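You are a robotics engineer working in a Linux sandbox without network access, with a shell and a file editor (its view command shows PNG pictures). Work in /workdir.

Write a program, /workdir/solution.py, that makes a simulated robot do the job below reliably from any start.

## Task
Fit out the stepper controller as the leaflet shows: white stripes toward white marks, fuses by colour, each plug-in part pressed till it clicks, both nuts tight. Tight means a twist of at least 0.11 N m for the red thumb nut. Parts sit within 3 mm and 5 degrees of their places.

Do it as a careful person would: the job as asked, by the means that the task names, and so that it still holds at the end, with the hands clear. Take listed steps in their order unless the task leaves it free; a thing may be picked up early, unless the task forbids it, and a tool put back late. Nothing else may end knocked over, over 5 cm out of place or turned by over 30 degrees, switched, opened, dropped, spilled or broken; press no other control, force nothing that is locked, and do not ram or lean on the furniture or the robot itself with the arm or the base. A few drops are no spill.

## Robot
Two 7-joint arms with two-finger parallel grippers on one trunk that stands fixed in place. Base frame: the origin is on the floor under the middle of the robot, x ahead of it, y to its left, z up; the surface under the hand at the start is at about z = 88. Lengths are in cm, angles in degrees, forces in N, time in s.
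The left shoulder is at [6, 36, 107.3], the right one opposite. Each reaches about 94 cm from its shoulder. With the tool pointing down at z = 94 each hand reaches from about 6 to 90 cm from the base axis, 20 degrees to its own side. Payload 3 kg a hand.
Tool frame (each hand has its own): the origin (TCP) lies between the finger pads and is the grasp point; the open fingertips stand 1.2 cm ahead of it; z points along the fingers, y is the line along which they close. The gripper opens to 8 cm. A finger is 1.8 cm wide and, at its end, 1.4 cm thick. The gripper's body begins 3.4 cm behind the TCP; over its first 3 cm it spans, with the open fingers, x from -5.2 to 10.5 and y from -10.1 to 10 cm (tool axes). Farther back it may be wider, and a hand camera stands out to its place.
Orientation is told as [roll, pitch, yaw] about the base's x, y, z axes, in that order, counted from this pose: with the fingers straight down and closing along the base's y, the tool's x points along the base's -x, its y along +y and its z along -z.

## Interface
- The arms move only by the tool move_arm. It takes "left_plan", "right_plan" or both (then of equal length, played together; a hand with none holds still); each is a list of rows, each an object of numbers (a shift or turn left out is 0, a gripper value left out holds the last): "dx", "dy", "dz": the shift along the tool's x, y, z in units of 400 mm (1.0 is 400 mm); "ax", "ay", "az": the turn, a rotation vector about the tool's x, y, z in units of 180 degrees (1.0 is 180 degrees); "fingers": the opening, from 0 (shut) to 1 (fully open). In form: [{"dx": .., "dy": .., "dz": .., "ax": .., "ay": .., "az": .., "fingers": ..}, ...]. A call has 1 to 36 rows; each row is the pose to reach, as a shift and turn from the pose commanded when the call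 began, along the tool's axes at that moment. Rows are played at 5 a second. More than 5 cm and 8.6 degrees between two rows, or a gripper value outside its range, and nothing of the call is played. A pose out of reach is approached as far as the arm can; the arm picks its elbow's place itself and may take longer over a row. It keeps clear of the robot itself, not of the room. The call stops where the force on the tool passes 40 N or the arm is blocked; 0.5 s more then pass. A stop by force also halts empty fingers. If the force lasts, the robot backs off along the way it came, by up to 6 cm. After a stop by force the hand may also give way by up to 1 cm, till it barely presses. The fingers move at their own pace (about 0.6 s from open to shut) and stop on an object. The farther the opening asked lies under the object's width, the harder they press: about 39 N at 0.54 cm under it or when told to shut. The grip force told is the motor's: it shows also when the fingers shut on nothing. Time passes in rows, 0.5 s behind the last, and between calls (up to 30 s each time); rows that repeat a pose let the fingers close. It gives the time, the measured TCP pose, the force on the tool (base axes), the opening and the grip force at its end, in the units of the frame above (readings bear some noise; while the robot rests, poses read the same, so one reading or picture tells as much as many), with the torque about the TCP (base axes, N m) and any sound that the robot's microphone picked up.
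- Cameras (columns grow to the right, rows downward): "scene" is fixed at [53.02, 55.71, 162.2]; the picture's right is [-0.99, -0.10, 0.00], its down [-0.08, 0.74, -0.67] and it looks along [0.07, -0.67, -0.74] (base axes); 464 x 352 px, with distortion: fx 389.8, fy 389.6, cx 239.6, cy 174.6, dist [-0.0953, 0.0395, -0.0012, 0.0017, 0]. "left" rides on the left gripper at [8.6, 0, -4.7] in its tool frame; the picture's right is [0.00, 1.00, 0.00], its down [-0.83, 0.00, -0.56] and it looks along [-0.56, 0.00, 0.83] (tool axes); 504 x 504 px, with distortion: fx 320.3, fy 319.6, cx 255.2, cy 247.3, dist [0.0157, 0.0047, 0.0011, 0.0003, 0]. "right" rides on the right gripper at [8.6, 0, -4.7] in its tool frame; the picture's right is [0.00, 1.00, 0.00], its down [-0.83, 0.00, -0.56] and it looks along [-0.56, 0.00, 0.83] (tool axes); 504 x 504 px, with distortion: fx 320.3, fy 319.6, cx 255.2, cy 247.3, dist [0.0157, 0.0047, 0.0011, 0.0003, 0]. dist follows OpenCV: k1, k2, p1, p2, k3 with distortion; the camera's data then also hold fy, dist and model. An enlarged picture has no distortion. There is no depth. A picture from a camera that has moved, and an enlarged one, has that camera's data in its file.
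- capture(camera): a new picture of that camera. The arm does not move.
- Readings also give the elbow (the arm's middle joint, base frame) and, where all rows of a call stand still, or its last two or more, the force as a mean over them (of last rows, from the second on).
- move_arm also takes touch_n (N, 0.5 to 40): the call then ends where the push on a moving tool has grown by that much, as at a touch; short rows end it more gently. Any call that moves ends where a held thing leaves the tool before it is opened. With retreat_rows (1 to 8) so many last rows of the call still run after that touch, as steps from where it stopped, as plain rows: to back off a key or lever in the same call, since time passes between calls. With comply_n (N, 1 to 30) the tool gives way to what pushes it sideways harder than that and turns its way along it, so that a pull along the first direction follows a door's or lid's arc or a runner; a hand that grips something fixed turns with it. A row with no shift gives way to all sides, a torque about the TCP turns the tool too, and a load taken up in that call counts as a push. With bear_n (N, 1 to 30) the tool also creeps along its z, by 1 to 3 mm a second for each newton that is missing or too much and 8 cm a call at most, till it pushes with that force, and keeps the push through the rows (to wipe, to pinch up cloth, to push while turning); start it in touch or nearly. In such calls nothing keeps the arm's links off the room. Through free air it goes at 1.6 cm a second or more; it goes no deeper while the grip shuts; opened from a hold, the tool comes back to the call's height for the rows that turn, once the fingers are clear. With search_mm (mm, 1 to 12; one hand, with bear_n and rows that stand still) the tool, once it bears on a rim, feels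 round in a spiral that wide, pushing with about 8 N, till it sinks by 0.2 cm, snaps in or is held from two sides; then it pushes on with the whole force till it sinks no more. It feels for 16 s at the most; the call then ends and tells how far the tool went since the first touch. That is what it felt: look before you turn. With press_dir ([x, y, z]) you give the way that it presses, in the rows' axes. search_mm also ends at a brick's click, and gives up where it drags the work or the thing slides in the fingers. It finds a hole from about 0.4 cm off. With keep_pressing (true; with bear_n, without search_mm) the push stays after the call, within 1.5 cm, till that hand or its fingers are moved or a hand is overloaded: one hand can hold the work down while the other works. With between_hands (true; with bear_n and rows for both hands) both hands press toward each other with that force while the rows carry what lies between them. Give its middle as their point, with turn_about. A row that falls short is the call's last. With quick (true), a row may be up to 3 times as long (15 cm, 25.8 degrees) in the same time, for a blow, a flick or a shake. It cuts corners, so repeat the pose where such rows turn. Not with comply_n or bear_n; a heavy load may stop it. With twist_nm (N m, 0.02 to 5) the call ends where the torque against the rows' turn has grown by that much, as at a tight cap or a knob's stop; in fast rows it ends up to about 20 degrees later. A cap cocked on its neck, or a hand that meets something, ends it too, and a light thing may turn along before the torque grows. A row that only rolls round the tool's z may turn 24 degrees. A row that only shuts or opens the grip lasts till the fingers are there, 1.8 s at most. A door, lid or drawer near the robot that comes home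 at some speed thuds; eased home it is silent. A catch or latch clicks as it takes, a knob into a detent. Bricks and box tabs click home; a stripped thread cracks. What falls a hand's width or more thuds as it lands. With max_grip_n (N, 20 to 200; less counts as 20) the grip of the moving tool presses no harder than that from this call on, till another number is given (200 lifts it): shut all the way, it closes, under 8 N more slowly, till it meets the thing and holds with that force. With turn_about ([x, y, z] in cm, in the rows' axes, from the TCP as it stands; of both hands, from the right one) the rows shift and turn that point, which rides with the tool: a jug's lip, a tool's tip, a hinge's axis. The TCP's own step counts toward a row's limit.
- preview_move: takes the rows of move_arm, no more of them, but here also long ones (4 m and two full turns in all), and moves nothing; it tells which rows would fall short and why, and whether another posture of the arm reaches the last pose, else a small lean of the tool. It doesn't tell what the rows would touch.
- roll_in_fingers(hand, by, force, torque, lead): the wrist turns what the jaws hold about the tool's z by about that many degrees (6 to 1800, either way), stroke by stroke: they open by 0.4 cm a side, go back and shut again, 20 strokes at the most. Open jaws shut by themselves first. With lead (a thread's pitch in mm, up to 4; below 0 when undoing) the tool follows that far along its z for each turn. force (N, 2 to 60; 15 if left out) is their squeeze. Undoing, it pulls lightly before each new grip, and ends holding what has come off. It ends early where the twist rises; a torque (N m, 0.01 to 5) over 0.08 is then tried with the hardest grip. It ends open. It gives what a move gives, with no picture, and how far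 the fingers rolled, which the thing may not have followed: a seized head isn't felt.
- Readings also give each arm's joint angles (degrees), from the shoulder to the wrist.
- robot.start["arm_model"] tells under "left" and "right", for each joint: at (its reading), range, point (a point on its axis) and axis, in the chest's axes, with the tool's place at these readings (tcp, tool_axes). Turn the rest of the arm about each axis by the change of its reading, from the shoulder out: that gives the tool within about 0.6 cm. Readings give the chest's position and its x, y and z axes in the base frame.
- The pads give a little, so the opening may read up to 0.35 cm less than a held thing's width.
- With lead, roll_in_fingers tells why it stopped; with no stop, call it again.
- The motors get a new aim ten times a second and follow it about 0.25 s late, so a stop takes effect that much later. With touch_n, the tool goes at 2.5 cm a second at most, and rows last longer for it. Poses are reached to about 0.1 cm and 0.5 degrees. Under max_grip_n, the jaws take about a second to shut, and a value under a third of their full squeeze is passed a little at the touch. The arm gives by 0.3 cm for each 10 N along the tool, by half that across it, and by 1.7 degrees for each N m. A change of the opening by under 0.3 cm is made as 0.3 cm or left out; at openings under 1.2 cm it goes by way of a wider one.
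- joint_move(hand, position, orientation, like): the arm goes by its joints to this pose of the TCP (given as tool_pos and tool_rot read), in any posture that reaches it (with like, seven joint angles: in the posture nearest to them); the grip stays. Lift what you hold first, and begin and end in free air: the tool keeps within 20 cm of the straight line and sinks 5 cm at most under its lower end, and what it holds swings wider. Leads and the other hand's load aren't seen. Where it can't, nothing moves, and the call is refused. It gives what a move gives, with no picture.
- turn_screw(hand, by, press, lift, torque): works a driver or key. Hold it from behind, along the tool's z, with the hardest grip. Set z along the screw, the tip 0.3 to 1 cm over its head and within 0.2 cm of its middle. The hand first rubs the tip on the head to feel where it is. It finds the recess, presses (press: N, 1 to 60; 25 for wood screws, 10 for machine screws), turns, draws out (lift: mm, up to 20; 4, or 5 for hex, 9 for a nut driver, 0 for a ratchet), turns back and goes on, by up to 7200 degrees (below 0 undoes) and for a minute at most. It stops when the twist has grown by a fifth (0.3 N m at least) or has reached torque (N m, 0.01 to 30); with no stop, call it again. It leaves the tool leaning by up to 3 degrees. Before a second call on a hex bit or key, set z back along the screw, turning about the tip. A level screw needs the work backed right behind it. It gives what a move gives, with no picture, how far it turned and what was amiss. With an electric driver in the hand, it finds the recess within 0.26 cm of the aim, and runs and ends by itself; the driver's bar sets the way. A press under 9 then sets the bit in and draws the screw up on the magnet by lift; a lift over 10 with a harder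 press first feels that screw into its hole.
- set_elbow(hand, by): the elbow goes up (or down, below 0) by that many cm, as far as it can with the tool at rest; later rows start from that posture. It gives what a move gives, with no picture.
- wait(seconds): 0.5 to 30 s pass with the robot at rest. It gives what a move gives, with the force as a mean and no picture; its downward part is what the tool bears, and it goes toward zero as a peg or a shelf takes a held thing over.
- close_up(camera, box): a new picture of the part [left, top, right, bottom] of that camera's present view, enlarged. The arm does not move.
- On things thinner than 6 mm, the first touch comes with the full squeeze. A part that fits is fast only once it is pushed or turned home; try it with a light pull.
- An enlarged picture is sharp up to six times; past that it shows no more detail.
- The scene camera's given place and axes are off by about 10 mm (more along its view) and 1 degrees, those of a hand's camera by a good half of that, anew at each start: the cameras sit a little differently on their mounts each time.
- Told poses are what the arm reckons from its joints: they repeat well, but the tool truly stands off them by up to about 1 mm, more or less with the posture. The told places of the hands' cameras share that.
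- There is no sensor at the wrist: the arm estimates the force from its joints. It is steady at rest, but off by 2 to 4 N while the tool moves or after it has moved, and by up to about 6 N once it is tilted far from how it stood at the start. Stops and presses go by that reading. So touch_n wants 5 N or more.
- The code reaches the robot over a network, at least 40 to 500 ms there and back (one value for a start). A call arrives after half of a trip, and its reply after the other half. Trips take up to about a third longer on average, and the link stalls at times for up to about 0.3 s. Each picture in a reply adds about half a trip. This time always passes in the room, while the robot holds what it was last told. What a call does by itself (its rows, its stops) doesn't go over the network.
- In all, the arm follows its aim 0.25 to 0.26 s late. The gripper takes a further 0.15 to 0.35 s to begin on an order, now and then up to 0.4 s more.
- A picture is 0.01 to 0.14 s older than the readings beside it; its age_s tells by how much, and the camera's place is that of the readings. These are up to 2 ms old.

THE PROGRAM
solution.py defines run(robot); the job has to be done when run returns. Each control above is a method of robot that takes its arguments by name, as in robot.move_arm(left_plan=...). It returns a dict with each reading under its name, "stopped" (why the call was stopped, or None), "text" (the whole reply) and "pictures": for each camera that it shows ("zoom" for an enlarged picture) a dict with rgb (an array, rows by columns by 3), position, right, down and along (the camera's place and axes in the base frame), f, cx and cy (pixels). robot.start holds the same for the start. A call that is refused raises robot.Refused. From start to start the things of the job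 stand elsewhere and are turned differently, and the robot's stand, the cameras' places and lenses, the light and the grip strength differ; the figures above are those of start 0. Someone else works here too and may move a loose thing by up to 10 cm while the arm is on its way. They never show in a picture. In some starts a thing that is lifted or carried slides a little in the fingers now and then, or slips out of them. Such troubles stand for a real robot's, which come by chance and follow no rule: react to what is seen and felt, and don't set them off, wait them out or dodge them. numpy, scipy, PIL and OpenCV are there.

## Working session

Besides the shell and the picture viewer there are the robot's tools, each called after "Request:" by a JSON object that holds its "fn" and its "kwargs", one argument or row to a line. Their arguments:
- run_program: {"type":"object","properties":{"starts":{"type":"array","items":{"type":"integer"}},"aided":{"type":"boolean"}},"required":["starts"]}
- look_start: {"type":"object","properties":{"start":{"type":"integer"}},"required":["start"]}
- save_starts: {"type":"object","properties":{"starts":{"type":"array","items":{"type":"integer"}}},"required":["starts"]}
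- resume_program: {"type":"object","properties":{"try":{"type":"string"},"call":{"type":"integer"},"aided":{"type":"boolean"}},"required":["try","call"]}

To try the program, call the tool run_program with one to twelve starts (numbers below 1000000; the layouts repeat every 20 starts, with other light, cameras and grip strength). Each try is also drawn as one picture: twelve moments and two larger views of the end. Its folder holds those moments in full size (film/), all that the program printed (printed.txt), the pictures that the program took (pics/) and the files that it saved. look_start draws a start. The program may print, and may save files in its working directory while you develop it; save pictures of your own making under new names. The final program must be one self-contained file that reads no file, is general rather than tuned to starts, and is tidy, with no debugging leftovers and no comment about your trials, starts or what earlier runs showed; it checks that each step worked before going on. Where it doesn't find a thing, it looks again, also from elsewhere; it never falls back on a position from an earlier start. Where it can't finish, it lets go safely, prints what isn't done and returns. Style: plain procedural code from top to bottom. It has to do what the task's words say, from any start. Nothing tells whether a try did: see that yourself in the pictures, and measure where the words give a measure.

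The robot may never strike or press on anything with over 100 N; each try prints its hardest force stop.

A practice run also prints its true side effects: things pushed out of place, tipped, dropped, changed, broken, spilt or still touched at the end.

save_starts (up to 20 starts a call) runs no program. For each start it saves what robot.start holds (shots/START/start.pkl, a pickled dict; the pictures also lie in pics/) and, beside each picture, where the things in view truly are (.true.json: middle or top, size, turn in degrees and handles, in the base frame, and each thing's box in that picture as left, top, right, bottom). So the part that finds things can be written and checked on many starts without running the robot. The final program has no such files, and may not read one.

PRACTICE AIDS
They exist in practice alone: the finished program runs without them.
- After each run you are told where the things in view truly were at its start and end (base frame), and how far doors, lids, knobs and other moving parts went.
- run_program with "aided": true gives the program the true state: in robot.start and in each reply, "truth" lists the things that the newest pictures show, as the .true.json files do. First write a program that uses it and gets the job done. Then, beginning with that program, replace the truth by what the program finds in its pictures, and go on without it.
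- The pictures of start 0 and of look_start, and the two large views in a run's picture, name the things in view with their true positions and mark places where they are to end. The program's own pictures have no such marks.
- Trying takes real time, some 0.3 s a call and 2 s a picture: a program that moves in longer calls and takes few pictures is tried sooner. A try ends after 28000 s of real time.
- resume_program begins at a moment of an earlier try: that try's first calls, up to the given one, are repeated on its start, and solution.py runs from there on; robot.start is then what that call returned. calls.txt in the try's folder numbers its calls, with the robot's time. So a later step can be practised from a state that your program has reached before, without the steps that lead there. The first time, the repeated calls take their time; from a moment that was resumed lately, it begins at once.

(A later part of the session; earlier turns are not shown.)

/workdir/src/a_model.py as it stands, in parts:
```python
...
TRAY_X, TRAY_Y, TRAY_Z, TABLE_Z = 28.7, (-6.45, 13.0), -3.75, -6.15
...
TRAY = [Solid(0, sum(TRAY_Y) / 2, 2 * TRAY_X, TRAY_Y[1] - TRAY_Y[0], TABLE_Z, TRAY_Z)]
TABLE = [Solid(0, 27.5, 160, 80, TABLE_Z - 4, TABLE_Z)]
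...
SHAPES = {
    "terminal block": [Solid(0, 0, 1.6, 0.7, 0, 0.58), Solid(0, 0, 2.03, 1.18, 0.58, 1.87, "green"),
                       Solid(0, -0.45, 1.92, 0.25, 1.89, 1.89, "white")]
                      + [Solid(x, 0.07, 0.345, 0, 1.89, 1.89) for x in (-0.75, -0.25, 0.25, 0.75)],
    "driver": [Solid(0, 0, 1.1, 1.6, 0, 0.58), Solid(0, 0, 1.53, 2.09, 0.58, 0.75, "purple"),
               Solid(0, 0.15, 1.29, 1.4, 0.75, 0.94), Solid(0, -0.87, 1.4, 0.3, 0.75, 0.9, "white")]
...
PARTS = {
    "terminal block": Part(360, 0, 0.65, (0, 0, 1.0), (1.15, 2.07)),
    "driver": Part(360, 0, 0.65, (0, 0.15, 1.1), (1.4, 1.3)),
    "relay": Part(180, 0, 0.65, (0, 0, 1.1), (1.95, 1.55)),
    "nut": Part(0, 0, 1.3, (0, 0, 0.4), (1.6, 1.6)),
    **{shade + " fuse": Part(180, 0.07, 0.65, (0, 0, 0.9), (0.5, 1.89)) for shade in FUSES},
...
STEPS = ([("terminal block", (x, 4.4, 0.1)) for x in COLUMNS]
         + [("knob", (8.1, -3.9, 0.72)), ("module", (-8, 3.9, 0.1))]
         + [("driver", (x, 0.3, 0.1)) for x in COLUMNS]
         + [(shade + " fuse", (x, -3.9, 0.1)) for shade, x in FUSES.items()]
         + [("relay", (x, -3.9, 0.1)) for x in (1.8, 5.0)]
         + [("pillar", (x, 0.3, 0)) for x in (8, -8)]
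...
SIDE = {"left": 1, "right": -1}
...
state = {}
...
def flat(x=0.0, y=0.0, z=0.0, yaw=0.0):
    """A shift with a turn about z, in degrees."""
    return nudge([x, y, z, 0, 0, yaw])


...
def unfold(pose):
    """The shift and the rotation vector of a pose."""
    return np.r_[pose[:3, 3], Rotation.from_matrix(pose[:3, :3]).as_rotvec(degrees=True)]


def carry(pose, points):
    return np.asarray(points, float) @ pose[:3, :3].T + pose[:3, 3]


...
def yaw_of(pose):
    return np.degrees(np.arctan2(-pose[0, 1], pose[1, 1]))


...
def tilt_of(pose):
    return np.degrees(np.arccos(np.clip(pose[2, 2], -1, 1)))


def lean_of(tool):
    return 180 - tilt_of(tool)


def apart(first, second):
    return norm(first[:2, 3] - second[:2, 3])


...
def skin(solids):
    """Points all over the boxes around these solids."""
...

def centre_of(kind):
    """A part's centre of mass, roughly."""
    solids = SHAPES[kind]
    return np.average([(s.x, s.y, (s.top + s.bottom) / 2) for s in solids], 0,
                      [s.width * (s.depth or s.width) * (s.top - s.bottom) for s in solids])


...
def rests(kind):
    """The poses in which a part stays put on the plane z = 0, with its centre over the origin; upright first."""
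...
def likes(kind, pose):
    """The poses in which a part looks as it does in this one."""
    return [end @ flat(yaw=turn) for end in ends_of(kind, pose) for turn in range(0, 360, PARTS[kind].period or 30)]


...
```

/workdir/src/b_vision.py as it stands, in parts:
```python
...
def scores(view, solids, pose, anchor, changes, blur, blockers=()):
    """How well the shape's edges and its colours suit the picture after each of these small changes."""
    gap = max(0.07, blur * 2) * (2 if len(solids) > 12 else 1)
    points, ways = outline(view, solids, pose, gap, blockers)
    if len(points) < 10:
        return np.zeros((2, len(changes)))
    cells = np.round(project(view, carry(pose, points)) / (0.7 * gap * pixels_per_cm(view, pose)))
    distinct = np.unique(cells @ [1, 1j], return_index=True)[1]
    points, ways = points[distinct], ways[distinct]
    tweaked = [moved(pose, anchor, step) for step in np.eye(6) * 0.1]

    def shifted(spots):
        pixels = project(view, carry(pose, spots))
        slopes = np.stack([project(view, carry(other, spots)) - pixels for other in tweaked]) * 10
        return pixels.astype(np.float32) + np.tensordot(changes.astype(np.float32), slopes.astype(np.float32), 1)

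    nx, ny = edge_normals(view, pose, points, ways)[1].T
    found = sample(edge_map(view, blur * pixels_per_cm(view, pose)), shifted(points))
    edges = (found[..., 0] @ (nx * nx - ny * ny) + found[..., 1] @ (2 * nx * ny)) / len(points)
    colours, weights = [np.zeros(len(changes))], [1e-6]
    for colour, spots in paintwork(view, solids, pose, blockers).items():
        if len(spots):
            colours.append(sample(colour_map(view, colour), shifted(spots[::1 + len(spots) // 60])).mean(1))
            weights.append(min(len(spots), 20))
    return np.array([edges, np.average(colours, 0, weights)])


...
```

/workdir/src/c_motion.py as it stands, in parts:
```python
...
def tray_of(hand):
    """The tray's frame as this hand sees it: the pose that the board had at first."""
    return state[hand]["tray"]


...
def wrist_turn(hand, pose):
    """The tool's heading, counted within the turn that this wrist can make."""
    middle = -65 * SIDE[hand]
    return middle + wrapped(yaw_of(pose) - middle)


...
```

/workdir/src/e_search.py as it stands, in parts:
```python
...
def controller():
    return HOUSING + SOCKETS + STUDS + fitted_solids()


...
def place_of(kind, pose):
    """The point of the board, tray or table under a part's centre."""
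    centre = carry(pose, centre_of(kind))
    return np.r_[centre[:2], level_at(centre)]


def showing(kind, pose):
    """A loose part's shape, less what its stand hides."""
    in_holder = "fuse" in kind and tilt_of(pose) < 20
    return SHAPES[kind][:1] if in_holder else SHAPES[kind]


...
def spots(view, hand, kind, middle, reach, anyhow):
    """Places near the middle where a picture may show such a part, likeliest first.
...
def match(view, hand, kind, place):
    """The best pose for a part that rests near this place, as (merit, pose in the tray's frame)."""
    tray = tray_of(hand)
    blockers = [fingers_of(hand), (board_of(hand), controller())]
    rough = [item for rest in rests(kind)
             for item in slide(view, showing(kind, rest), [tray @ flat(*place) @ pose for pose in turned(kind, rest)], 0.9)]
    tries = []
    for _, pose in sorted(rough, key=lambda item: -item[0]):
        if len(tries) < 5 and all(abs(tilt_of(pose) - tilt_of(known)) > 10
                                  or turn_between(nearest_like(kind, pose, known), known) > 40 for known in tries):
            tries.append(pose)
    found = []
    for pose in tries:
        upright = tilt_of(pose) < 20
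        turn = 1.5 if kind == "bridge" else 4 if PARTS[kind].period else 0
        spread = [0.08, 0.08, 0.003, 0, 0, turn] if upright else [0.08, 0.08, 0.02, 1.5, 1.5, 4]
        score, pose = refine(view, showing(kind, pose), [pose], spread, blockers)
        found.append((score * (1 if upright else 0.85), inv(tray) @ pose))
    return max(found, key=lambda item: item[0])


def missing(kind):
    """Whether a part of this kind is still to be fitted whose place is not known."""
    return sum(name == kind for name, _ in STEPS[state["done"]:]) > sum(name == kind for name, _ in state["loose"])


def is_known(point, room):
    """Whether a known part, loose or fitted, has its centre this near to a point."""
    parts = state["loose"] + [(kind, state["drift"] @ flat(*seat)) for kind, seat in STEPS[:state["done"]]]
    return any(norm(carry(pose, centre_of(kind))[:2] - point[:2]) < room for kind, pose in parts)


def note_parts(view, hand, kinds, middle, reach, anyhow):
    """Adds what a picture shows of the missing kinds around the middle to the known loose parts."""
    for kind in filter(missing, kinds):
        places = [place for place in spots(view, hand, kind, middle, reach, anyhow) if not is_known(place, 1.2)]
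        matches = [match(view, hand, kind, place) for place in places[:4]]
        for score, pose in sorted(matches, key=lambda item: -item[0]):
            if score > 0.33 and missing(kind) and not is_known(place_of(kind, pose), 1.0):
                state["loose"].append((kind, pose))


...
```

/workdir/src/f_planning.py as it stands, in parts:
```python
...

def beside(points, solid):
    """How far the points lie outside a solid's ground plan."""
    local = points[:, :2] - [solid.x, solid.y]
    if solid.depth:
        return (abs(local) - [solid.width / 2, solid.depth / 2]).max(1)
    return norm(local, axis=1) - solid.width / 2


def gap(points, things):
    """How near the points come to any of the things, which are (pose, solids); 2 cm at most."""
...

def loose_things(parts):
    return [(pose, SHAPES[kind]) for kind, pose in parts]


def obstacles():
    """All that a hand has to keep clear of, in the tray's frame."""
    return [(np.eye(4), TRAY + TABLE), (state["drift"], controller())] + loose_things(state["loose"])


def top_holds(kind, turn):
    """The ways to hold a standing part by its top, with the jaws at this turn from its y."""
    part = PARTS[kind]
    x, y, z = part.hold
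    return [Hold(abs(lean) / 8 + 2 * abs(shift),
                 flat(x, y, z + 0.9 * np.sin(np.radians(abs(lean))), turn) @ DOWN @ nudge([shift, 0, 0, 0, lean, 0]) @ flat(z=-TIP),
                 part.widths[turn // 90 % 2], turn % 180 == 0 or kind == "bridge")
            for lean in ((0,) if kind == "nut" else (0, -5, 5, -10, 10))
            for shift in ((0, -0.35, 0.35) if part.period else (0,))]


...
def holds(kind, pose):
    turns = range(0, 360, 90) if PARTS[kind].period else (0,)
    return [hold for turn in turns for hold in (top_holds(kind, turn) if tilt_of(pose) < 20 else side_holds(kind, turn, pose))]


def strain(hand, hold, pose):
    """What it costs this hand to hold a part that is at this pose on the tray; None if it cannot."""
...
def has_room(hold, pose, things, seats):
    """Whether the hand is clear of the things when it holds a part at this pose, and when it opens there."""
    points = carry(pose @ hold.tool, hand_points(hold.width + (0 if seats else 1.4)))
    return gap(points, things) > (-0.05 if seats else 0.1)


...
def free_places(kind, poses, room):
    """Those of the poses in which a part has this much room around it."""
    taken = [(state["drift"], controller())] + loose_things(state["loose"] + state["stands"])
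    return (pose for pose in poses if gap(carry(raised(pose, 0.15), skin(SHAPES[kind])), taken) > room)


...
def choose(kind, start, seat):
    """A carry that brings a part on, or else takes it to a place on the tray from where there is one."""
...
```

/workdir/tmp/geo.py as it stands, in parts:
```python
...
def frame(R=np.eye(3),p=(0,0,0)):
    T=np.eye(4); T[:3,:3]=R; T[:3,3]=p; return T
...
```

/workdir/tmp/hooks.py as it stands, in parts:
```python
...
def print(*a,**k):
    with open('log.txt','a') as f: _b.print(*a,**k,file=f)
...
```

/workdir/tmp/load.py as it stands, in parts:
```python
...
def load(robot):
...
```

```bash
cd /workdir && python3 - <<'EOF'
p='src/b_vision.py'; s=open(p).read()
s=s.replace("weights.append(min(len(spots), 20))","weights.append(min(len(spots), 40))")
open(p,'w').write(s)
p='src/e_search.py'; s=open(p).read()
s=s.replace('''        found.append((score * (1 if upright else 0.85), inv(tray) @ pose))
    return max(found, key=lambda item: item[0])
''','''        found.append((score if could_rest(kind, inv(tray) @ pose) else 0, inv(tray) @ pose))
    return max(found, key=lambda item: item[0] * (1 if tilt_of(item[1]) < 20 else 0.85))
''')
s=s.replace('''def showing(kind, pose):''','''def loose_things(parts):
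    return [(pose, SHAPES[kind]) for kind, pose in parts]


def obstacles():
    """All that is known to be there, as (pose, solids) in the tray's frame."""
    return [(np.eye(4), TRAY + TABLE), (state["drift"], controller())] + loose_things(state["loose"])


def could_rest(kind, pose):
    """Whether a part at this pose has something under it and is not inside anything."""
    core = carry(pose, 0.4 * centre_of(kind) + 0.6 * skin(SHAPES[kind]))
    return gap(core, obstacles()) > 0 and core[:, 2].min() - place_of(kind, pose)[2] < 1.5


def showing(kind, pose):''')
s=s.replace('''        places = [place for place in spots(view, hand, kind, middle, reach, anyhow) if not is_known(place, 1.2)]
        matches = [match(view, hand, kind, place) for place in places[:4]]
        for score, pose in sorted(matches, key=lambda item: -item[0]):
            if score > 0.33 and missing(kind) and not is_known(place_of(kind, pose), 1.0):
''','''        places = [place for place in spots(view, hand, kind, middle, reach, anyhow) if not is_known(place, 1.2)]
        matches = [match(view, hand, kind, place) for place in places[:4]]
        for score, pose in sorted(matches, key=lambda item: -item[0]):
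            if score > 0.33 and missing(kind) and could_rest(kind, pose) and (anyhow or tilt_of(pose) < 20):
''')
open(p,'w').write(s)
p='src/f_planning.py'; s=open(p).read()
a=s.index('def beside('); b=s.index('def loose_things('); c=s.index('def top_holds(')
moved=s[a:b]
s=s[:a]+s[c:]
open(p,'w').write(s)
p='src/a_model.py'; s=open(p).read()
s=s.replace('def centre_of(kind):',moved+'def centre_of(kind):')
open(p,'w').write(s)
EOF
cat > tmp/q.py <<'EOF'
exec(open('/workdir/tmp/dev.py').read())
def u(p): a=unfold(p); return f'({a[0]:.2f},{a[1]:.2f},{a[2]:.2f}|t{tilt_of(p):.0f} y{yaw_of(p):.0f})'
import re
def show(p): 
    T=tray_of(p.hand)
    return f'{p.hand[0]} seats={p.seats} w={p.hold.width:.2f} cost={p.hold.cost:.1f} from {u(p.start)} lean {lean_of(p.start@p.hold.tool):.0f} wr {wrist_turn(p.hand,T@p.start@p.hold.tool):.0f} to {u(p.end)} lean {lean_of(p.end@p.hold.tool):.0f} wr {wrist_turn(p.hand,T@p.end@p.hold.tool):.0f}'
for run in ('018_start33','018_start44','018_start51'):
    d=glob.glob(f'/workdir/runs/{run}*')[0]
    cs=sorted(glob.glob(d+'/c*.pkl'),key=lambda f:int(re.findall(r'c(\d+)\.pkl',f)[0]))
    state.clear(); state.update(pickle.load(open(cs[0],'rb'))); state['done']=0; state['stands']=[(k,p) for k,p in state['loose'] if PARTS[k].stand]
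    print(run,tray_of('left')[:3,3],yaw_of(tray_of('left')))
    for kind,seat in STEPS:
        seat=flat(*seat)
        while True:
            t=time.time()
            choices=[k for k,(n,_) in enumerate(state['loose']) if n==kind]
            k=min(choices,key=lambda k:apart(state['loose'][k][1],seat))
            p=choose(kind,state['loose'].pop(k)[1],seat)
            print('  ',kind[:8],f'{time.time()-t:.1f}s',show(p))
            if p.seats: break
            state['loose'].append((kind,p.end))
        state['done']+=1
EOF
python3 tmp/q.py
```

```text
018_start33 [58.574 12.441 94.185] -91.16555740515908
   terminal 0.0s l seats=True w=1.15 cost=0.6 from (-13.42,-0.13,-3.75|t0 y-0) lean 5 wr -92 to (5.10,4.40,0.10|t0 y-0) lean 5 wr -91
   terminal 0.0s l seats=True w=1.15 cost=0.0 from (-18.02,-0.14,-3.75|t0 y-0) lean 0 wr -91 to (1.70,4.40,0.10|t0 y-0) lean 0 wr -91
   terminal 0.0s l seats=True w=1.15 cost=0.0 from (-22.62,-0.14,-3.75|t0 y90) lean 0 wr -1 to (-1.70,4.40,0.10|t0 y-0) lean 0 wr -91
   terminal 0.0s l seats=True w=1.15 cost=0.0 from (-27.21,-0.14,-3.75|t0 y-0) lean 0 wr -91 to (-5.10,4.40,0.10|t0 y-0) lean 0 wr -91
   knob 0.1s r seats=True w=1.80 cost=0.0 from (27.18,-4.54,-3.75|t0 y180) lean 0 wr 89 to (8.10,-3.90,0.72|t0 y180) lean 0 wr 89
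   module 0.0s l seats=True w=1.96 cost=0.0 from (-27.21,5.37,-3.75|t0 y-0) lean 0 wr -91 to (-8.00,3.90,0.10|t0 y-0) lean 0 wr -91
   driver 0.0s l seats=True w=1.40 cost=0.0 from (-13.42,-4.74,-3.75|t0 y-0) lean 0 wr -91 to (5.10,0.30,0.10|t0 y-0) lean 0 wr -91
   driver 0.0s l seats=True w=1.40 cost=0.0 from (-18.01,-4.74,-3.75|t0 y90) lean 0 wr -1 to (1.70,0.30,0.10|t0 y-0) lean 0 wr -91
   driver 0.0s l seats=True w=1.40 cost=0.0 from (-22.60,-4.75,-3.75|t0 y0) lean 0 wr -91 to (-1.70,0.30,0.10|t0 y-0) lean 0 wr -91
   driver 0.0s l seats=True w=1.40 cost=0.0 from (-27.21,-4.75,-3.75|t0 y-90) lean 0 wr -181 to (-5.10,0.30,0.10|t0 y-0) lean 0 wr -91
   red fuse 0.1s r seats=True w=0.50 cost=0.0 from (18.04,-4.56,-3.68|t0 y0) lean 0 wr 89 to (-7.40,-3.90,0.10|t0 y-0) lean 0 wr 89
   blue fus 0.1s l seats=True w=0.50 cost=0.0 from (22.58,-4.56,-3.68|t0 y-0) lean 0 wr -91 to (-4.40,-3.90,0.10|t0 y-0) lean 0 wr -91
   yellow f 0.1s r seats=True w=0.50 cost=0.0 from (13.42,-4.55,-3.68|t0 y-0) lean 0 wr 88 to (-1.40,-3.90,0.10|t0 y-0) lean 0 wr 89
   relay 0.1s r seats=True w=1.95 cost=0.6 from (13.40,0.05,-3.75|t0 y0) lean 5 wr 89 to (1.80,-3.90,0.10|t0 y-0) lean 5 wr 89
   relay 0.1s r seats=True w=1.95 cost=0.0 from (18.01,0.05,-3.75|t0 y0) lean 0 wr 89 to (5.00,-3.90,0.10|t0 y-0) lean 0 wr 89
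   pillar 0.1s r seats=True w=1.40 cost=0.0 from (22.58,5.09,-3.75|t0 y180) lean 0 wr 89 to (8.00,0.30,0.00|t0 y180) lean 0 wr 89
   pillar 0.1s l seats=True w=1.40 cost=0.0 from (-22.61,4.91,-3.75|t0 y0) lean 0 wr -91 to (-8.00,0.30,0.00|t0 y-0) lean 0 wr -91
   bridge 0.1s l seats=True w=3.00 cost=0.0 from (0.00,11.08,-2.95|t0 y-180) lean 0 wr -181 to (0.00,0.30,3.00|t0 y180) lean 0 wr -181
   nut 0.0s l seats=True w=1.60 cost=0.0 from (22.59,0.04,-3.76|t0 y0) lean 0 wr -91 to (-8.00,0.30,3.30|t0 y-0) lean 0 wr -91
   nut 0.0s r seats=True w=1.60 cost=0.0 from (27.18,0.04,-3.75|t0 y180) lean 0 wr 89 to (8.00,0.30,3.30|t0 y180) lean 0 wr 89
018_start44 [68.705  0.136 94.142] -90.74982810643863
   terminal 0.0s l seats=True w=1.15 cost=0.6 from (-13.38,-0.15,-3.75|t0 y-0) lean 5 wr -91 to (5.10,4.40,0.10|t0 y-0) lean 5 wr -91
   terminal 0.0s l seats=True w=1.15 cost=0.0 from (-17.99,-0.16,-3.75|t0 y-0) lean 0 wr -91 to (1.70,4.40,0.10|t0 y-0) lean 0 wr -91
   terminal 0.0s l seats=True w=1.15 cost=0.0 from (-22.58,-0.17,-3.75|t0 y90) lean 0 wr -0 to (-1.70,4.40,0.10|t0 y-0) lean 0 wr -91
   terminal 0.0s l seats=True w=1.15 cost=0.0 from (-27.17,-0.17,-3.75|t0 y-0) lean 0 wr -91 to (-5.10,4.40,0.10|t0 y-0) lean 0 wr -91
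   knob 0.0s r seats=True w=1.80 cost=0.0 from (27.20,-4.63,-3.75|t0 y180) lean 0 wr 89 to (8.10,-3.90,0.72|t0 y180) lean 0 wr 89
   module 0.0s l seats=True w=1.96 cost=0.0 from (-27.16,5.33,-3.75|t0 y-0) lean 0 wr -91 to (-8.00,3.90,0.10|t0 y-0) lean 0 wr -91
   driver 0.0s l seats=True w=1.40 cost=0.0 from (-13.39,-4.76,-3.75|t0 y0) lean 0 wr -90 to (5.10,0.30,0.10|t0 y-0) lean 0 wr -91
   driver 0.0s l seats=True w=1.40 cost=0.0 from (-17.97,-4.76,-3.75|t0 y91) lean 0 wr -0 to (1.70,0.30,0.10|t0 y-0) lean 0 wr -91
   driver 0.0s l seats=True w=1.40 cost=0.0 from (-22.56,-4.77,-3.75|t0 y0) lean 0 wr -90 to (-1.70,0.30,0.10|t0 y-0) lean 0 wr -91
   driver 0.0s l seats=True w=1.40 cost=0.0 from (-27.17,-4.76,-3.75|t0 y-91) lean 0 wr -182 to (-5.10,0.30,0.10|t0 y-0) lean 0 wr -91
   red fuse 0.0s r seats=True w=0.50 cost=0.0 from (18.07,-4.65,-3.68|t0 y-0) lean 0 wr 89 to (-7.40,-3.90,0.10|t0 y-0) lean 0 wr 89
   blue fus 0.0s r seats=True w=0.50 cost=0.0 from (22.60,-4.65,-3.68|t0 y1) lean 0 wr 90 to (-4.40,-3.90,0.10|t0 y-0) lean 0 wr 89
   yellow f 0.1s r seats=True w=0.50 cost=0.0 from (13.46,-4.65,-3.68|t0 y-0) lean 0 wr 89 to (-1.40,-3.90,0.10|t0 y-0) lean 0 wr 89
   relay 0.1s r seats=True w=1.95 cost=0.6 from (13.44,-0.05,-3.75|t0 y0) lean 5 wr 90 to (1.80,-3.90,0.10|t0 y-0) lean 5 wr 89
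   relay 0.0s r seats=True w=1.95 cost=0.0 from (18.03,-0.06,-3.75|t0 y0) lean 0 wr 90 to (5.00,-3.90,0.10|t0 y-0) lean 0 wr 89
   pillar 0.1s r seats=True w=1.40 cost=0.0 from (22.61,5.00,-3.76|t0 y180) lean 0 wr 89 to (8.00,0.30,0.00|t0 y180) lean 0 wr 89
   pillar 0.1s l seats=True w=1.40 cost=0.0 from (-22.57,4.87,-3.76|t0 y-0) lean 0 wr -91 to (-8.00,0.30,0.00|t0 y-0) lean 0 wr -91
   bridge 0.0s l seats=True w=3.00 cost=1.2 from (0.01,11.10,-2.96|t0 y180) lean 10 wr -181 to (0.00,0.30,3.00|t0 y180) lean 10 wr -181
   nut 0.0s r seats=True w=1.60 cost=0.0 from (22.61,-0.05,-3.76|t0 y-180) lean 0 wr 89 to (-8.00,0.30,3.30|t0 y180) lean 0 wr 89
   nut 0.0s r seats=True w=1.60 cost=0.0 from (27.19,-0.04,-3.76|t0 y180) lean 0 wr 89 to (8.00,0.30,3.30|t0 y180) lean 0 wr 89
018_start51 [56.827  3.618 94.226] -92.26994727644647
   terminal 0.0s l seats=True w=1.15 cost=0.6 from (-13.40,-0.11,-3.76|t0 y-0) lean 5 wr -93 to (5.10,4.40,0.10|t0 y-0) lean 5 wr -92
   terminal 0.0s l seats=True w=1.15 cost=0.0 from (-18.03,-0.12,-3.74|t0 y0) lean 0 wr -92 to (1.70,4.40,0.10|t0 y-0) lean 0 wr -92
   terminal 0.0s l seats=True w=1.15 cost=0.0 from (-22.62,-0.12,-3.75|t0 y90) lean 0 wr -2 to (-1.70,4.40,0.10|t0 y-0) lean 0 wr -92
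   terminal 0.0s l seats=True w=1.15 cost=0.0 from (-27.22,-0.13,-3.75|t0 y-0) lean 0 wr -93 to (-5.10,4.40,0.10|t0 y-0) lean 0 wr -92
   knob 0.1s r seats=True w=1.80 cost=0.0 from (27.21,-4.63,-3.76|t0 y180) lean 0 wr 88 to (8.10,-3.90,0.72|t0 y180) lean 0 wr 88
   module 0.0s l seats=True w=1.96 cost=0.0 from (-27.21,5.40,-3.76|t0 y-0) lean 0 wr -92 to (-8.00,3.90,0.10|t0 y-0) lean 0 wr -92
   driver 0.0s l seats=True w=1.40 cost=0.0 from (-13.41,-4.73,-3.75|t0 y0) lean 0 wr -92 to (5.10,0.30,0.10|t0 y-0) lean 0 wr -92
   driver 0.0s l seats=True w=1.40 cost=0.0 from (-18.01,-4.73,-3.74|t0 y90) lean 0 wr -3 to (1.70,0.30,0.10|t0 y-0) lean 0 wr -92
   driver 0.0s l seats=True w=1.40 cost=0.0 from (-22.61,-4.73,-3.75|t0 y0) lean 0 wr -92 to (-1.70,0.30,0.10|t0 y-0) lean 0 wr -92
   driver 0.0s l seats=True w=1.40 cost=0.0 from (-27.22,-4.74,-3.75|t0 y-90) lean 0 wr -182 to (-5.10,0.30,0.10|t0 y-0) lean 0 wr -92
   red fuse 0.1s r seats=True w=0.50 cost=0.0 from (18.05,-4.65,-3.68|t0 y0) lean 0 wr 88 to (-7.40,-3.90,0.10|t0 y-0) lean 0 wr 88
   blue fus 0.1s r seats=True w=0.50 cost=0.0 from (22.59,-4.64,-3.68|t0 y1) lean 0 wr 89 to (-4.40,-3.90,0.10|t0 y-0) lean 0 wr 88
   yellow f 0.1s r seats=True w=0.50 cost=0.0 from (13.44,-4.65,-3.68|t0 y-0) lean 0 wr 88 to (-1.40,-3.90,0.10|t0 y-0) lean 0 wr 88
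   relay 0.1s r seats=True w=1.95 cost=0.6 from (13.43,-0.05,-3.74|t0 y0) lean 5 wr 88 to (1.80,-3.90,0.10|t0 y-0) lean 5 wr 88
   relay 0.1s r seats=True w=1.95 cost=0.0 from (18.03,-0.04,-3.75|t0 y0) lean 0 wr 88 to (5.00,-3.90,0.10|t0 y-0) lean 0 wr 88
   pillar 0.1s r seats=True w=1.40 cost=0.0 from (22.61,5.01,-3.75|t0 y180) lean 0 wr 88 to (8.00,0.30,0.00|t0 y180) lean 0 wr 88
   pillar 0.1s l seats=True w=1.40 cost=0.0 from (-22.61,4.93,-3.75|t0 y0) lean 0 wr -92 to (-8.00,0.30,0.00|t0 y-0) lean 0 wr -92
   bridge 0.2s l seats=True w=3.00 cost=0.0 from (-0.01,11.07,-2.95|t0 y-180) lean 0 wr -182 to (0.00,0.30,3.00|t0 y180) lean 0 wr -182
   nut 0.0s r seats=True w=1.60 cost=0.0 from (22.60,-0.05,-3.75|t0 y180) lean 0 wr 88 to (-8.00,0.30,3.30|t0 y180) lean 0 wr 88
   nut 0.0s r seats=True w=1.60 cost=0.0 from (27.19,-0.05,-3.74|t0 y180) lean 0 wr 88 to (8.00,0.30,3.30|t0 y180) lean 0 wr 88
```

```bash
cd /workdir && cat > tmp/plan_test.py <<'EOF'
exec(open('/workdir/tmp/dev.py').read())
def u(p): a=unfold(p); return f'({a[0]:.1f},{a[1]:.1f},{a[2]:.1f}|t{tilt_of(p):.0f} y{yaw_of(p):.0f})'
import re
def show(p): 
    T=tray_of(p.hand)
    return f'{p.hand[0]} L{lean_of(p.start@p.hold.tool):.0f}>{lean_of(p.end@p.hold.tool):.0f} to {u(p.end)}'
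rng=np.random.default_rng(int(sys.argv[1]))
for run in sys.argv[2:]:
    d=glob.glob(f'/workdir/runs/{run}*')[0]
    cs=sorted(glob.glob(d+'/c*.pkl'),key=lambda f:int(re.findall(r'c(\d+)\.pkl',f)[0]))
    for n in (1,4,5,7,11,14,16,18):
        kind,seat=STEPS[n]; seat=flat(*seat)
        for ri,rest in enumerate(rests(kind)):
            state.clear(); state.update(pickle.load(open(cs[0],'rb'))); state['stands']=[(k,p) for k,p in state['loose'] if PARTS[k].stand]
            state['loose']=pickle.load(open(cs[n],'rb'))['loose']; state['done']=n
            k=[k for k,(nm,_) in enumerate(state['loose']) if nm==kind][0]; home=state['loose'].pop(k)[1]
            if ri==0 and 'fuse' in kind: continue
            while True:
                start=flat(np.sign(home[0,3])*rng.uniform(12,26),rng.uniform(-4,9),TRAY_Z,rng.uniform(0,360))@rest
                if list(free_places(kind,[start],0.3)): break
            s=f'{kind[:6]} {u(start)}:'; t=time.time()
            try:
                for _ in range(8):
                    p=choose(kind,start,seat); s+=' | '+show(p)
                    if p.seats: break
                    start=p.end
            except Failed as e: s+=' FAILED'
            print(s,f'{time.time()-t:.0f}s',flush=True)
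EOF
timeout 500 python3 tmp/plan_test.py 0 018_start33 > tmp/o1.txt 2>&1 & cd /workdir; timeout 500 python3 tmp/plan_test.py 1 018_start44 > tmp/o2.txt 2>&1; wait; cat tmp/o1.txt; echo; cat tmp/o2.txt
```

```text
termin (-20.9,-0.5,-3.8|t0 y15): | l L0>0 to (1.7,4.4,0.1|t0 y-0) 0s
termin (-11.7,7.5,-3.2|t90 y-31): FAILED 11s
termin (-20.5,5.5,-1.9|t180 y16): | l L9>81 to (-4.4,-6.3,1.0|t90 y-90) | l L0>0 to (-15.0,6.1,-2.7|t90 y90) | l L0>90 to (-4.4,-5.5,0.0|t0 y-90) | l L0>0 to (1.7,4.4,0.1|t0 y-0) 6s
termin (-25.1,7.7,-2.7|t90 y91): FAILED 26s
termin (-14.2,6.2,-3.2|t90 y-14): | l L0>90 to (-4.4,-5.2,0.0|t0 y-0) | l L0>0 to (1.7,4.4,0.1|t0 y-0) 0s
termin (-16.4,2.5,-2.7|t90 y-80): FAILED 29s
knob (13.7,4.7,-3.8|t0 y-127): | r L0>0 to (8.1,-3.9,0.7|t0 y180) 0s
knob (20.6,1.8,-2.9|t90 y-1): FAILED 73s
knob (25.7,4.9,-2.1|t180 y54): | r L0>90 to (-4.4,-6.0,0.9|t90 y-90) | l L0>0 to (-20.0,0.8,-2.9|t90 y-90) | l L0>90 to (-4.4,-5.5,0.0|t0 y-90) | l L0>0 to (8.1,-3.9,0.7|t0 y-0) 24s
module (-21.6,1.1,-3.8|t0 y49): | l L0>0 to (-8.0,3.9,0.1|t0 y-0) 0s
module (-22.2,2.8,-2.2|t180 y-68): | l L0>77 to (-4.5,-6.0,1.0|t103 y-90) FAILED 29s
module (-18.5,8.1,-3.2|t63 y66): | l L0>63 to (-4.4,-5.5,0.0|t0 y-90) | l L0>0 to (-8.0,3.9,0.1|t0 y-0) 0s
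module (-17.7,3.2,-2.7|t103 y-154): | l L15>15 to (-17.6,4.3,-2.7|t103 y-90) | l L17>86 to (-4.4,-5.5,0.0|t0 y-90) | l L0>0 to (-8.0,3.9,0.1|t0 y-0) 2s
module (-20.8,-0.1,-2.6|t63 y-39): FAILED 27s
module (-24.0,-1.5,-2.0|t114 y-136): FAILED 29s
module (-12.5,7.0,-3.2|t63 y-167): | l L0>63 to (-4.4,-5.5,0.0|t0 y90) | l L0>0 to (-8.0,3.9,0.1|t0 y-0) 0s
module (-15.7,8.0,-2.7|t103 y-69): | l L0>0 to (-14.9,6.8,-2.7|t103 y90) | l L9>94 to (-4.4,-5.5,0.0|t0 y90) | l L0>0 to (-8.0,3.9,0.1|t0 y-0) 1s
driver (-16.7,-2.0,-3.8|t0 y162): | l L5>5 to (-15.0,-2.5,-3.8|t0 y-0) | l L0>0 to (1.7,0.3,0.1|t0 y-0) 0s
driver (-23.4,-0.3,-3.0|t67 y19): | l L0>67 to (-4.4,-5.5,0.0|t0 y180) | l L5>5 to (-15.0,-2.5,-3.8|t0 y-0) | l L0>0 to (1.7,0.3,0.1|t0 y-0) 3s
driver (-18.1,-0.8,-2.5|t114 y-147): FAILED 27s
driver (-20.1,-0.1,-1.8|t180 y62): | l L9>57 to (-4.4,-6.2,1.3|t114 y-0) | l L0>0 to (-20.0,0.8,-2.5|t114 y-180) | l L17>97 to (-4.4,-5.5,0.0|t0 y180) | l L5>5 to (-15.0,-2.5,-3.8|t0 y-0) | l L0>0 to (1.7,0.3,0.1|t0 y-0) 17s
driver (-15.4,7.8,-3.2|t70 y-139): FAILED 17s
driver (-13.1,4.9,-2.9|t95 y64): FAILED 16s
driver (-18.2,7.7,-3.0|t67 y-0): | l L0>67 to (-4.4,-5.5,0.0|t0 y-0) | l L0>0 to (1.7,0.3,0.1|t0 y-0) 0s
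driver (-17.9,4.8,-2.6|t99 y-2): FAILED 30s
driver (-24.5,2.1,-3.2|t70 y-177): | l L0>70 to (-4.4,-5.2,0.0|t0 y90) | l L0>0 to (1.7,0.3,0.1|t0 y-0) 0s
driver (-18.2,3.1,-2.9|t95 y-167): | l L0>95 to (-4.4,-5.2,0.0|t0 y90) | l L0>0 to (1.7,0.3,0.1|t0 y-0) 0s
blue f (18.9,5.3,-3.5|t90 y-104): | r L0>0 to (17.5,3.9,-3.5|t90 y180) | r L17>73 to (18.0,-4.6,-3.7|t0 y-180) | r L0>0 to (-4.4,-3.9,0.1|t0 y180) 3s
blue f (25.0,-2.5,-1.9|t180 y82): | r L0>90 to (-4.4,-6.4,0.9|t90 y90) FAILED 3s
blue f (24.9,9.7,-2.8|t90 y95): FAILED 59s
relay (24.1,8.8,-3.8|t0 y-15): | r L0>0 to (25.0,10.0,-3.8|t0 y-0) | r L0>0 to (5.0,-3.9,0.1|t0 y-0) 1s
relay (14.8,9.5,-2.8|t90 y-40): | r L0>0 to (15.0,11.2,-2.8|t90 y-0) | r L0>90 to (-4.4,-5.5,0.0|t0 y180) | l L5>5 to (-15.0,5.0,-3.8|t0 y-0) | l L0>0 to (5.0,-3.9,0.1|t0 y-0) 55s

termin (-19.2,8.4,-3.8|t0 y52): | l L0>0 to (1.7,4.4,0.1|t0 y-0) 0s
termin (-23.3,0.3,-3.2|t90 y-162): FAILED 17s
termin (-12.4,5.8,-1.9|t180 y14): | l L9>81 to (-4.4,-6.3,0.6|t90 y180) | l L0>0 to (-15.0,6.1,-3.2|t90 y-0) | l L0>90 to (-4.4,-5.2,0.0|t0 y180) | l L10>10 to (-15.0,2.5,-3.8|t0 y-0) | l L0>0 to (1.7,4.4,0.1|t0 y-0) 9s
termin (-17.6,5.9,-2.7|t90 y-161): | l L0>0 to (-17.5,6.1,-2.7|t90 y90) | l L0>90 to (-4.4,-5.5,0.0|t0 y-90) | r L0>0 to (1.7,4.4,0.1|t0 y-0) 1s
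termin (-13.8,-0.6,-3.2|t90 y61): | l L0>90 to (-4.4,-5.2,0.0|t0 y-0) | r L0>0 to (1.7,4.4,0.1|t0 y-0) 0s
termin (-15.8,3.4,-2.7|t90 y-97): FAILED 19s
knob (25.5,5.4,-3.8|t0 y-165): | r L0>0 to (8.1,-3.9,0.7|t0 y180) 0s
knob (16.0,-1.1,-2.9|t90 y-11): FAILED 41s
knob (19.2,-2.5,-2.1|t180 y44): | r L0>0 to (25.0,2.5,-2.1|t180 y-90) | r L0>90 to (-4.4,-6.0,0.9|t90 y-90) | l L0>0 to (-20.0,0.8,-2.9|t90 y-90) | l L0>90 to (-4.4,-5.5,0.0|t0 y-90) | r L0>0 to (8.1,-3.9,0.7|t0 y180) 31s
module (-12.6,2.9,-3.8|t0 y165): | l L10>10 to (-15.0,2.5,-3.8|t0 y-90) | l L10>10 to (-8.0,3.9,0.1|t0 y-0) 2s
module (-12.8,4.4,-2.2|t180 y127): | l L9>68 to (-4.3,-6.0,1.0|t103 y90) FAILED 21s
module (-19.7,-0.3,-3.2|t63 y32): FAILED 14s
module (-18.4,2.6,-2.7|t103 y1): | l L9>94 to (-4.4,-5.5,0.0|t0 y-90) | l L0>0 to (-8.0,3.9,0.1|t0 y-0) 0s
module (-13.4,6.4,-2.6|t63 y66): FAILED 24s
module (-22.4,-1.3,-2.0|t114 y-71): FAILED 15s
module (-24.1,6.7,-3.2|t63 y80): | l L0>63 to (-4.4,-5.5,0.0|t0 y90) | l L0>0 to (-8.0,3.9,0.1|t0 y-0) 0s
module (-14.4,4.6,-2.7|t103 y-160): | l L9>94 to (-4.4,-5.5,0.0|t0 y90) | l L0>0 to (-8.0,3.9,0.1|t0 y-0) 0s
driver (-25.5,-2.0,-3.8|t0 y174): | l L0>0 to (-25.0,0.0,-3.8|t0 y-0) | l L0>0 to (1.7,0.3,0.1|t0 y-0) 0s
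driver (-24.1,0.9,-3.0|t67 y-148): FAILED 33s
driver (-12.0,5.4,-2.5|t114 y151): FAILED 12s
driver (-23.5,7.5,-1.8|t180 y58): | l L9>57 to (-4.4,-6.2,1.3|t114 y-0) | r L0>0 to (-11.7,-2.5,-2.5|t114 y90) | l L17>97 to (-4.4,-5.5,0.0|t0 y180) | l L5>5 to (-15.0,5.0,-3.8|t0 y-0) | l L0>0 to (1.7,0.3,0.1|t0 y-0) 11s
driver (-16.2,6.2,-3.2|t70 y166): | l L9>9 to (-15.0,8.3,-3.2|t70 y90) | l L15>85 to (-4.4,-5.2,0.0|t0 y-90) | l L0>0 to (1.7,0.3,0.1|t0 y-0) 2s
driver (-22.9,-2.9,-2.9|t95 y27): | l L0>95 to (-4.4,-5.2,0.0|t0 y-90) | l L0>0 to (1.7,0.3,0.1|t0 y-0) 0s
driver (-15.0,0.6,-3.0|t67 y-66): | l L0>0 to (-13.3,-2.5,-3.0|t67 y-90) | r L0>67 to (-4.4,-5.5,0.0|t0 y-0) | l L0>0 to (1.7,0.3,0.1|t0 y-0) 6s
driver (-22.2,-2.3,-2.6|t99 y143): | l L0>0 to (-22.5,-1.7,-2.6|t99 y0) | l L0>99 to (-4.4,-5.5,0.0|t0 y-0) | l L0>0 to (1.7,0.3,0.1|t0 y-0) 0s
driver (-12.4,-1.3,-3.2|t70 y62): FAILED 9s
driver (-14.0,3.6,-2.9|t95 y47): FAILED 10s
blue f (15.7,3.4,-3.5|t90 y71): | r L0>0 to (13.9,5.0,-3.5|t90 y90) | r L9>81 to (18.1,-4.6,-3.7|t0 y180) | r L0>0 to (-4.4,-3.9,0.1|t0 y180) 1s
blue f (21.8,-2.3,-1.9|t180 y-45): | r L9>81 to (-4.4,-6.4,0.9|t90 y90) FAILED 4s
blue f (17.6,3.5,-2.8|t90 y-106): FAILED 34s
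relay (20.2,6.9,-3.8|t0 y-98): | r L0>0 to (5.0,-3.9,0.1|t0 y180) 0s
relay (16.3,1.0,-2.8|t90 y132): | r L0>90 to (-4.4,-5.5,0.0|t0 y180) | l L5>5 to (-15.0,5.0,-3.8|t0 y180) | l L0>0 to (5.0,-3.9,0.1|t0 y180) 53s
relay (13.5,-1.4,-1.6|t180 y-78): | r L17>73 to (-4.4,-6.6,1.0|t90 y180) | l L0>0 to (-20.0,-1.3,-2.8|t90 y-0) | l L0>90 to (-4.4,-5.5,0.0|t0 y180) | l L5>5 to (-15.0,5.0,-3.8|t0 y180) | l L0>0 to (5.0,-3.9,0.1|t0 y180) 84s
relay (16.9,-1.0,-3.0|t90 y-62): FAILED 22s
pillar (-25.6,6.1,-3.8|t0 y-75): | l L0>0 to (-8.0,0.3,0.0|t0 y-0) 0s
pillar (-21.9,5.1,-3.0|t90 y-30): | l L0>90 to (-4.4,-5.2,0.0|t0 y-90) | l L0>0 to (-8.0,0.3,0.0|t0 y-0) 0s
nut (21.7,2.5,-3.8|t0 y28): | r L0>0 to (-8.0,0.3,3.3|t0 y180) 0s
nut (18.4,-0.9,-3.3|t56 y48): | r L0>0 to (17.0,0.0,-3.3|t56 y180) | r L15>71 to (-4.4,-5.5,0.0|t0 y-90) | l L0>0 to (-8.0,0.3,3.3|t0 y-0) 10s
```

```bash
cd /workdir && cat > tmp/q.py <<'EOF'
exec(open('/workdir/tmp/dev.py').read())
def u(p): a=unfold(p); return f'({a[0]:.1f},{a[1]:.1f},{a[2]:.1f}|t{tilt_of(p):.0f} y{yaw_of(p):.0f})'
import re
rng=np.random.default_rng(0)
for run in ['018_start33']:
    d=glob.glob(f'/workdir/runs/{run}*')[0]
    cs=sorted(glob.glob(d+'/c*.pkl'),key=lambda f:int(re.findall(r'c(\d+)\.pkl',f)[0]))
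    for n in (1,4,5,7,11,14,16,18):
        kind,seat=STEPS[n]; seat=flat(*seat)
        for ri,rest in enumerate(rests(kind)):
            state.clear(); state.update(pickle.load(open(cs[0],'rb'))); state['stands']=[(k,p) for k,p in state['loose'] if PARTS[k].stand]
            state['loose']=pickle.load(open(cs[n],'rb'))['loose']; state['done']=n
            k=[k for k,(nm,_) in enumerate(state['loose']) if nm==kind][0]; home=state['loose'].pop(k)[1]
            if ri==0 and 'fuse' in kind: continue
            while True:
                start=flat(np.sign(home[0,3])*rng.uniform(12,26),rng.uniform(-4,9),TRAY_Z,rng.uniform(0,360))@rest
                if list(free_places(kind,[start],0.3)): break
            things=obstacles()
            H=[(b,h) for b in likes(kind,start) for h in holds(kind,b)]
            room=[(b,h) for b,h in H if has_room(h,b,things,False)]
            free=[(b,h) for b,h in H if has_room(h,b,things[:1],False)]
            hous=[(b,h) for b,h in H if has_room(h,b,things[:2],False)]
            re_={hand:sum(strain(hand,h,b) is not None for b,h in room) for hand in SIDE}
            print(kind[:6],u(start),'holds',len(H),'floor',len(free),'housing',len(hous),'room',len(room),re_)
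EOF
python3 tmp/q.py
```

```text
termin (-20.9,-0.5,-3.8|t0 y15) holds 60 floor 60 housing 57 room 27 {'left': 15, 'right': 0}
termin (-11.7,7.5,-3.2|t90 y-31) holds 32 floor 32 housing 0 room 0 {'left': 0, 'right': 0}
termin (-20.5,5.5,-1.9|t180 y16) holds 64 floor 64 housing 56 room 24 {'left': 16, 'right': 0}
termin (-25.1,7.7,-2.7|t90 y91) holds 32 floor 32 housing 32 room 0 {'left': 0, 'right': 0}
termin (-14.2,6.2,-3.2|t90 y-14) holds 32 floor 32 housing 24 room 24 {'left': 24, 'right': 0}
termin (-16.4,2.5,-2.7|t90 y-80) holds 32 floor 32 housing 1 room 0 {'left': 0, 'right': 0}
knob (13.7,4.7,-3.8|t0 y-127) holds 60 floor 60 housing 14 room 14 {'left': 2, 'right': 12}
knob (20.6,1.8,-2.9|t90 y-1) holds 32 floor 32 housing 32 room 0 {'left': 0, 'right': 0}
knob (25.7,4.9,-2.1|t180 y54) holds 192 floor 192 housing 192 room 105 {'left': 59, 'right': 74}
module (-21.6,1.1,-3.8|t0 y49) holds 60 floor 60 housing 60 room 58 {'left': 44, 'right': 0}
module (-22.2,2.8,-2.2|t180 y-68) holds 64 floor 64 housing 61 room 32 {'left': 32, 'right': 0}
module (-18.5,8.1,-3.2|t63 y66) holds 32 floor 32 housing 20 room 17 {'left': 9, 'right': 0}
module (-17.7,3.2,-2.7|t103 y-154) holds 32 floor 32 housing 23 room 23 {'left': 15, 'right': 0}
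module (-20.8,-0.1,-2.6|t63 y-39) holds 32 floor 32 housing 32 room 8 {'left': 6, 'right': 0}
module (-24.0,-1.5,-2.0|t114 y-136) holds 32 floor 32 housing 32 room 29 {'left': 29, 'right': 0}
module (-12.5,7.0,-3.2|t63 y-167) holds 32 floor 32 housing 22 room 18 {'left': 10, 'right': 0}
module (-15.7,8.0,-2.7|t103 y-69) holds 32 floor 32 housing 21 room 21 {'left': 21, 'right': 0}
driver (-16.7,-2.0,-3.8|t0 y162) holds 60 floor 60 housing 57 room 30 {'left': 30, 'right': 0}
driver (-23.4,-0.3,-3.0|t67 y19) holds 32 floor 32 housing 32 room 30 {'left': 30, 'right': 0}
driver (-18.1,-0.8,-2.5|t114 y-147) holds 32 floor 32 housing 0 room 0 {'left': 0, 'right': 0}
driver (-20.1,-0.1,-1.8|t180 y62) holds 64 floor 64 housing 56 room 55 {'left': 40, 'right': 0}
driver (-15.4,7.8,-3.2|t70 y-139) holds 32 floor 32 housing 0 room 0 {'left': 0, 'right': 0}
driver (-13.1,4.9,-2.9|t95 y64) holds 32 floor 32 housing 0 room 0 {'left': 0, 'right': 0}
driver (-18.2,7.7,-3.0|t67 y-0) holds 32 floor 32 housing 30 room 30 {'left': 30, 'right': 0}
driver (-17.9,4.8,-2.6|t99 y-2) holds 32 floor 32 housing 0 room 0 {'left': 0, 'right': 0}
driver (-24.5,2.1,-3.2|t70 y-177) holds 32 floor 32 housing 32 room 32 {'left': 16, 'right': 0}
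driver (-18.2,3.1,-2.9|t95 y-167) holds 32 floor 32 housing 23 room 10 {'left': 6, 'right': 0}
blue f (18.9,5.3,-3.5|t90 y-104) holds 64 floor 64 housing 48 room 48 {'left': 16, 'right': 32}
blue f (25.0,-2.5,-1.9|t180 y82) holds 128 floor 128 housing 128 room 70 {'left': 60, 'right': 60}
blue f (24.9,9.7,-2.8|t90 y95) holds 64 floor 64 housing 64 room 60 {'left': 36, 'right': 60}
relay (24.1,8.8,-3.8|t0 y-15) holds 120 floor 120 housing 120 room 60 {'left': 36, 'right': 60}
relay (14.8,9.5,-2.8|t90 y-40) holds 64 floor 64 housing 36 room 36 {'left': 4, 'right': 36}
relay (23.5,2.2,-1.6|t180 y-96) holds 128 floor 128 housing 128 room 34 {'left': 34, 'right': 34}
relay (22.1,7.9,-3.0|t90 y-174) holds 64 floor 64 housing 64 room 18 {'left': 2, 'right': 14}
pillar (-19.5,1.8,-3.8|t0 y-25) holds 252 floor 252 housing 220 room 220 {'left': 177, 'right': 0}
pillar (-11.6,4.4,-3.0|t90 y-139) holds 64 floor 64 housing 15 room 15 {'left': 15, 'right': 0}
nut (12.4,5.3,-3.8|t0 y6) holds 12 floor 12 housing 1 room 1 {'left': 0, 'right': 1}
nut (22.8,3.2,-3.3|t56 y-26) holds 32 floor 32 housing 32 room 20 {'left': 8, 'right': 20}
nut (12.7,7.5,-3.0|t90 y24) holds 32 floor 32 housing 0 room 0 {'left': 0, 'right': 0}
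nut (16.8,1.6,-2.6|t180 y168) holds 192 floor 192 housing 72 room 72 {'left': 26, 'right': 67}
```

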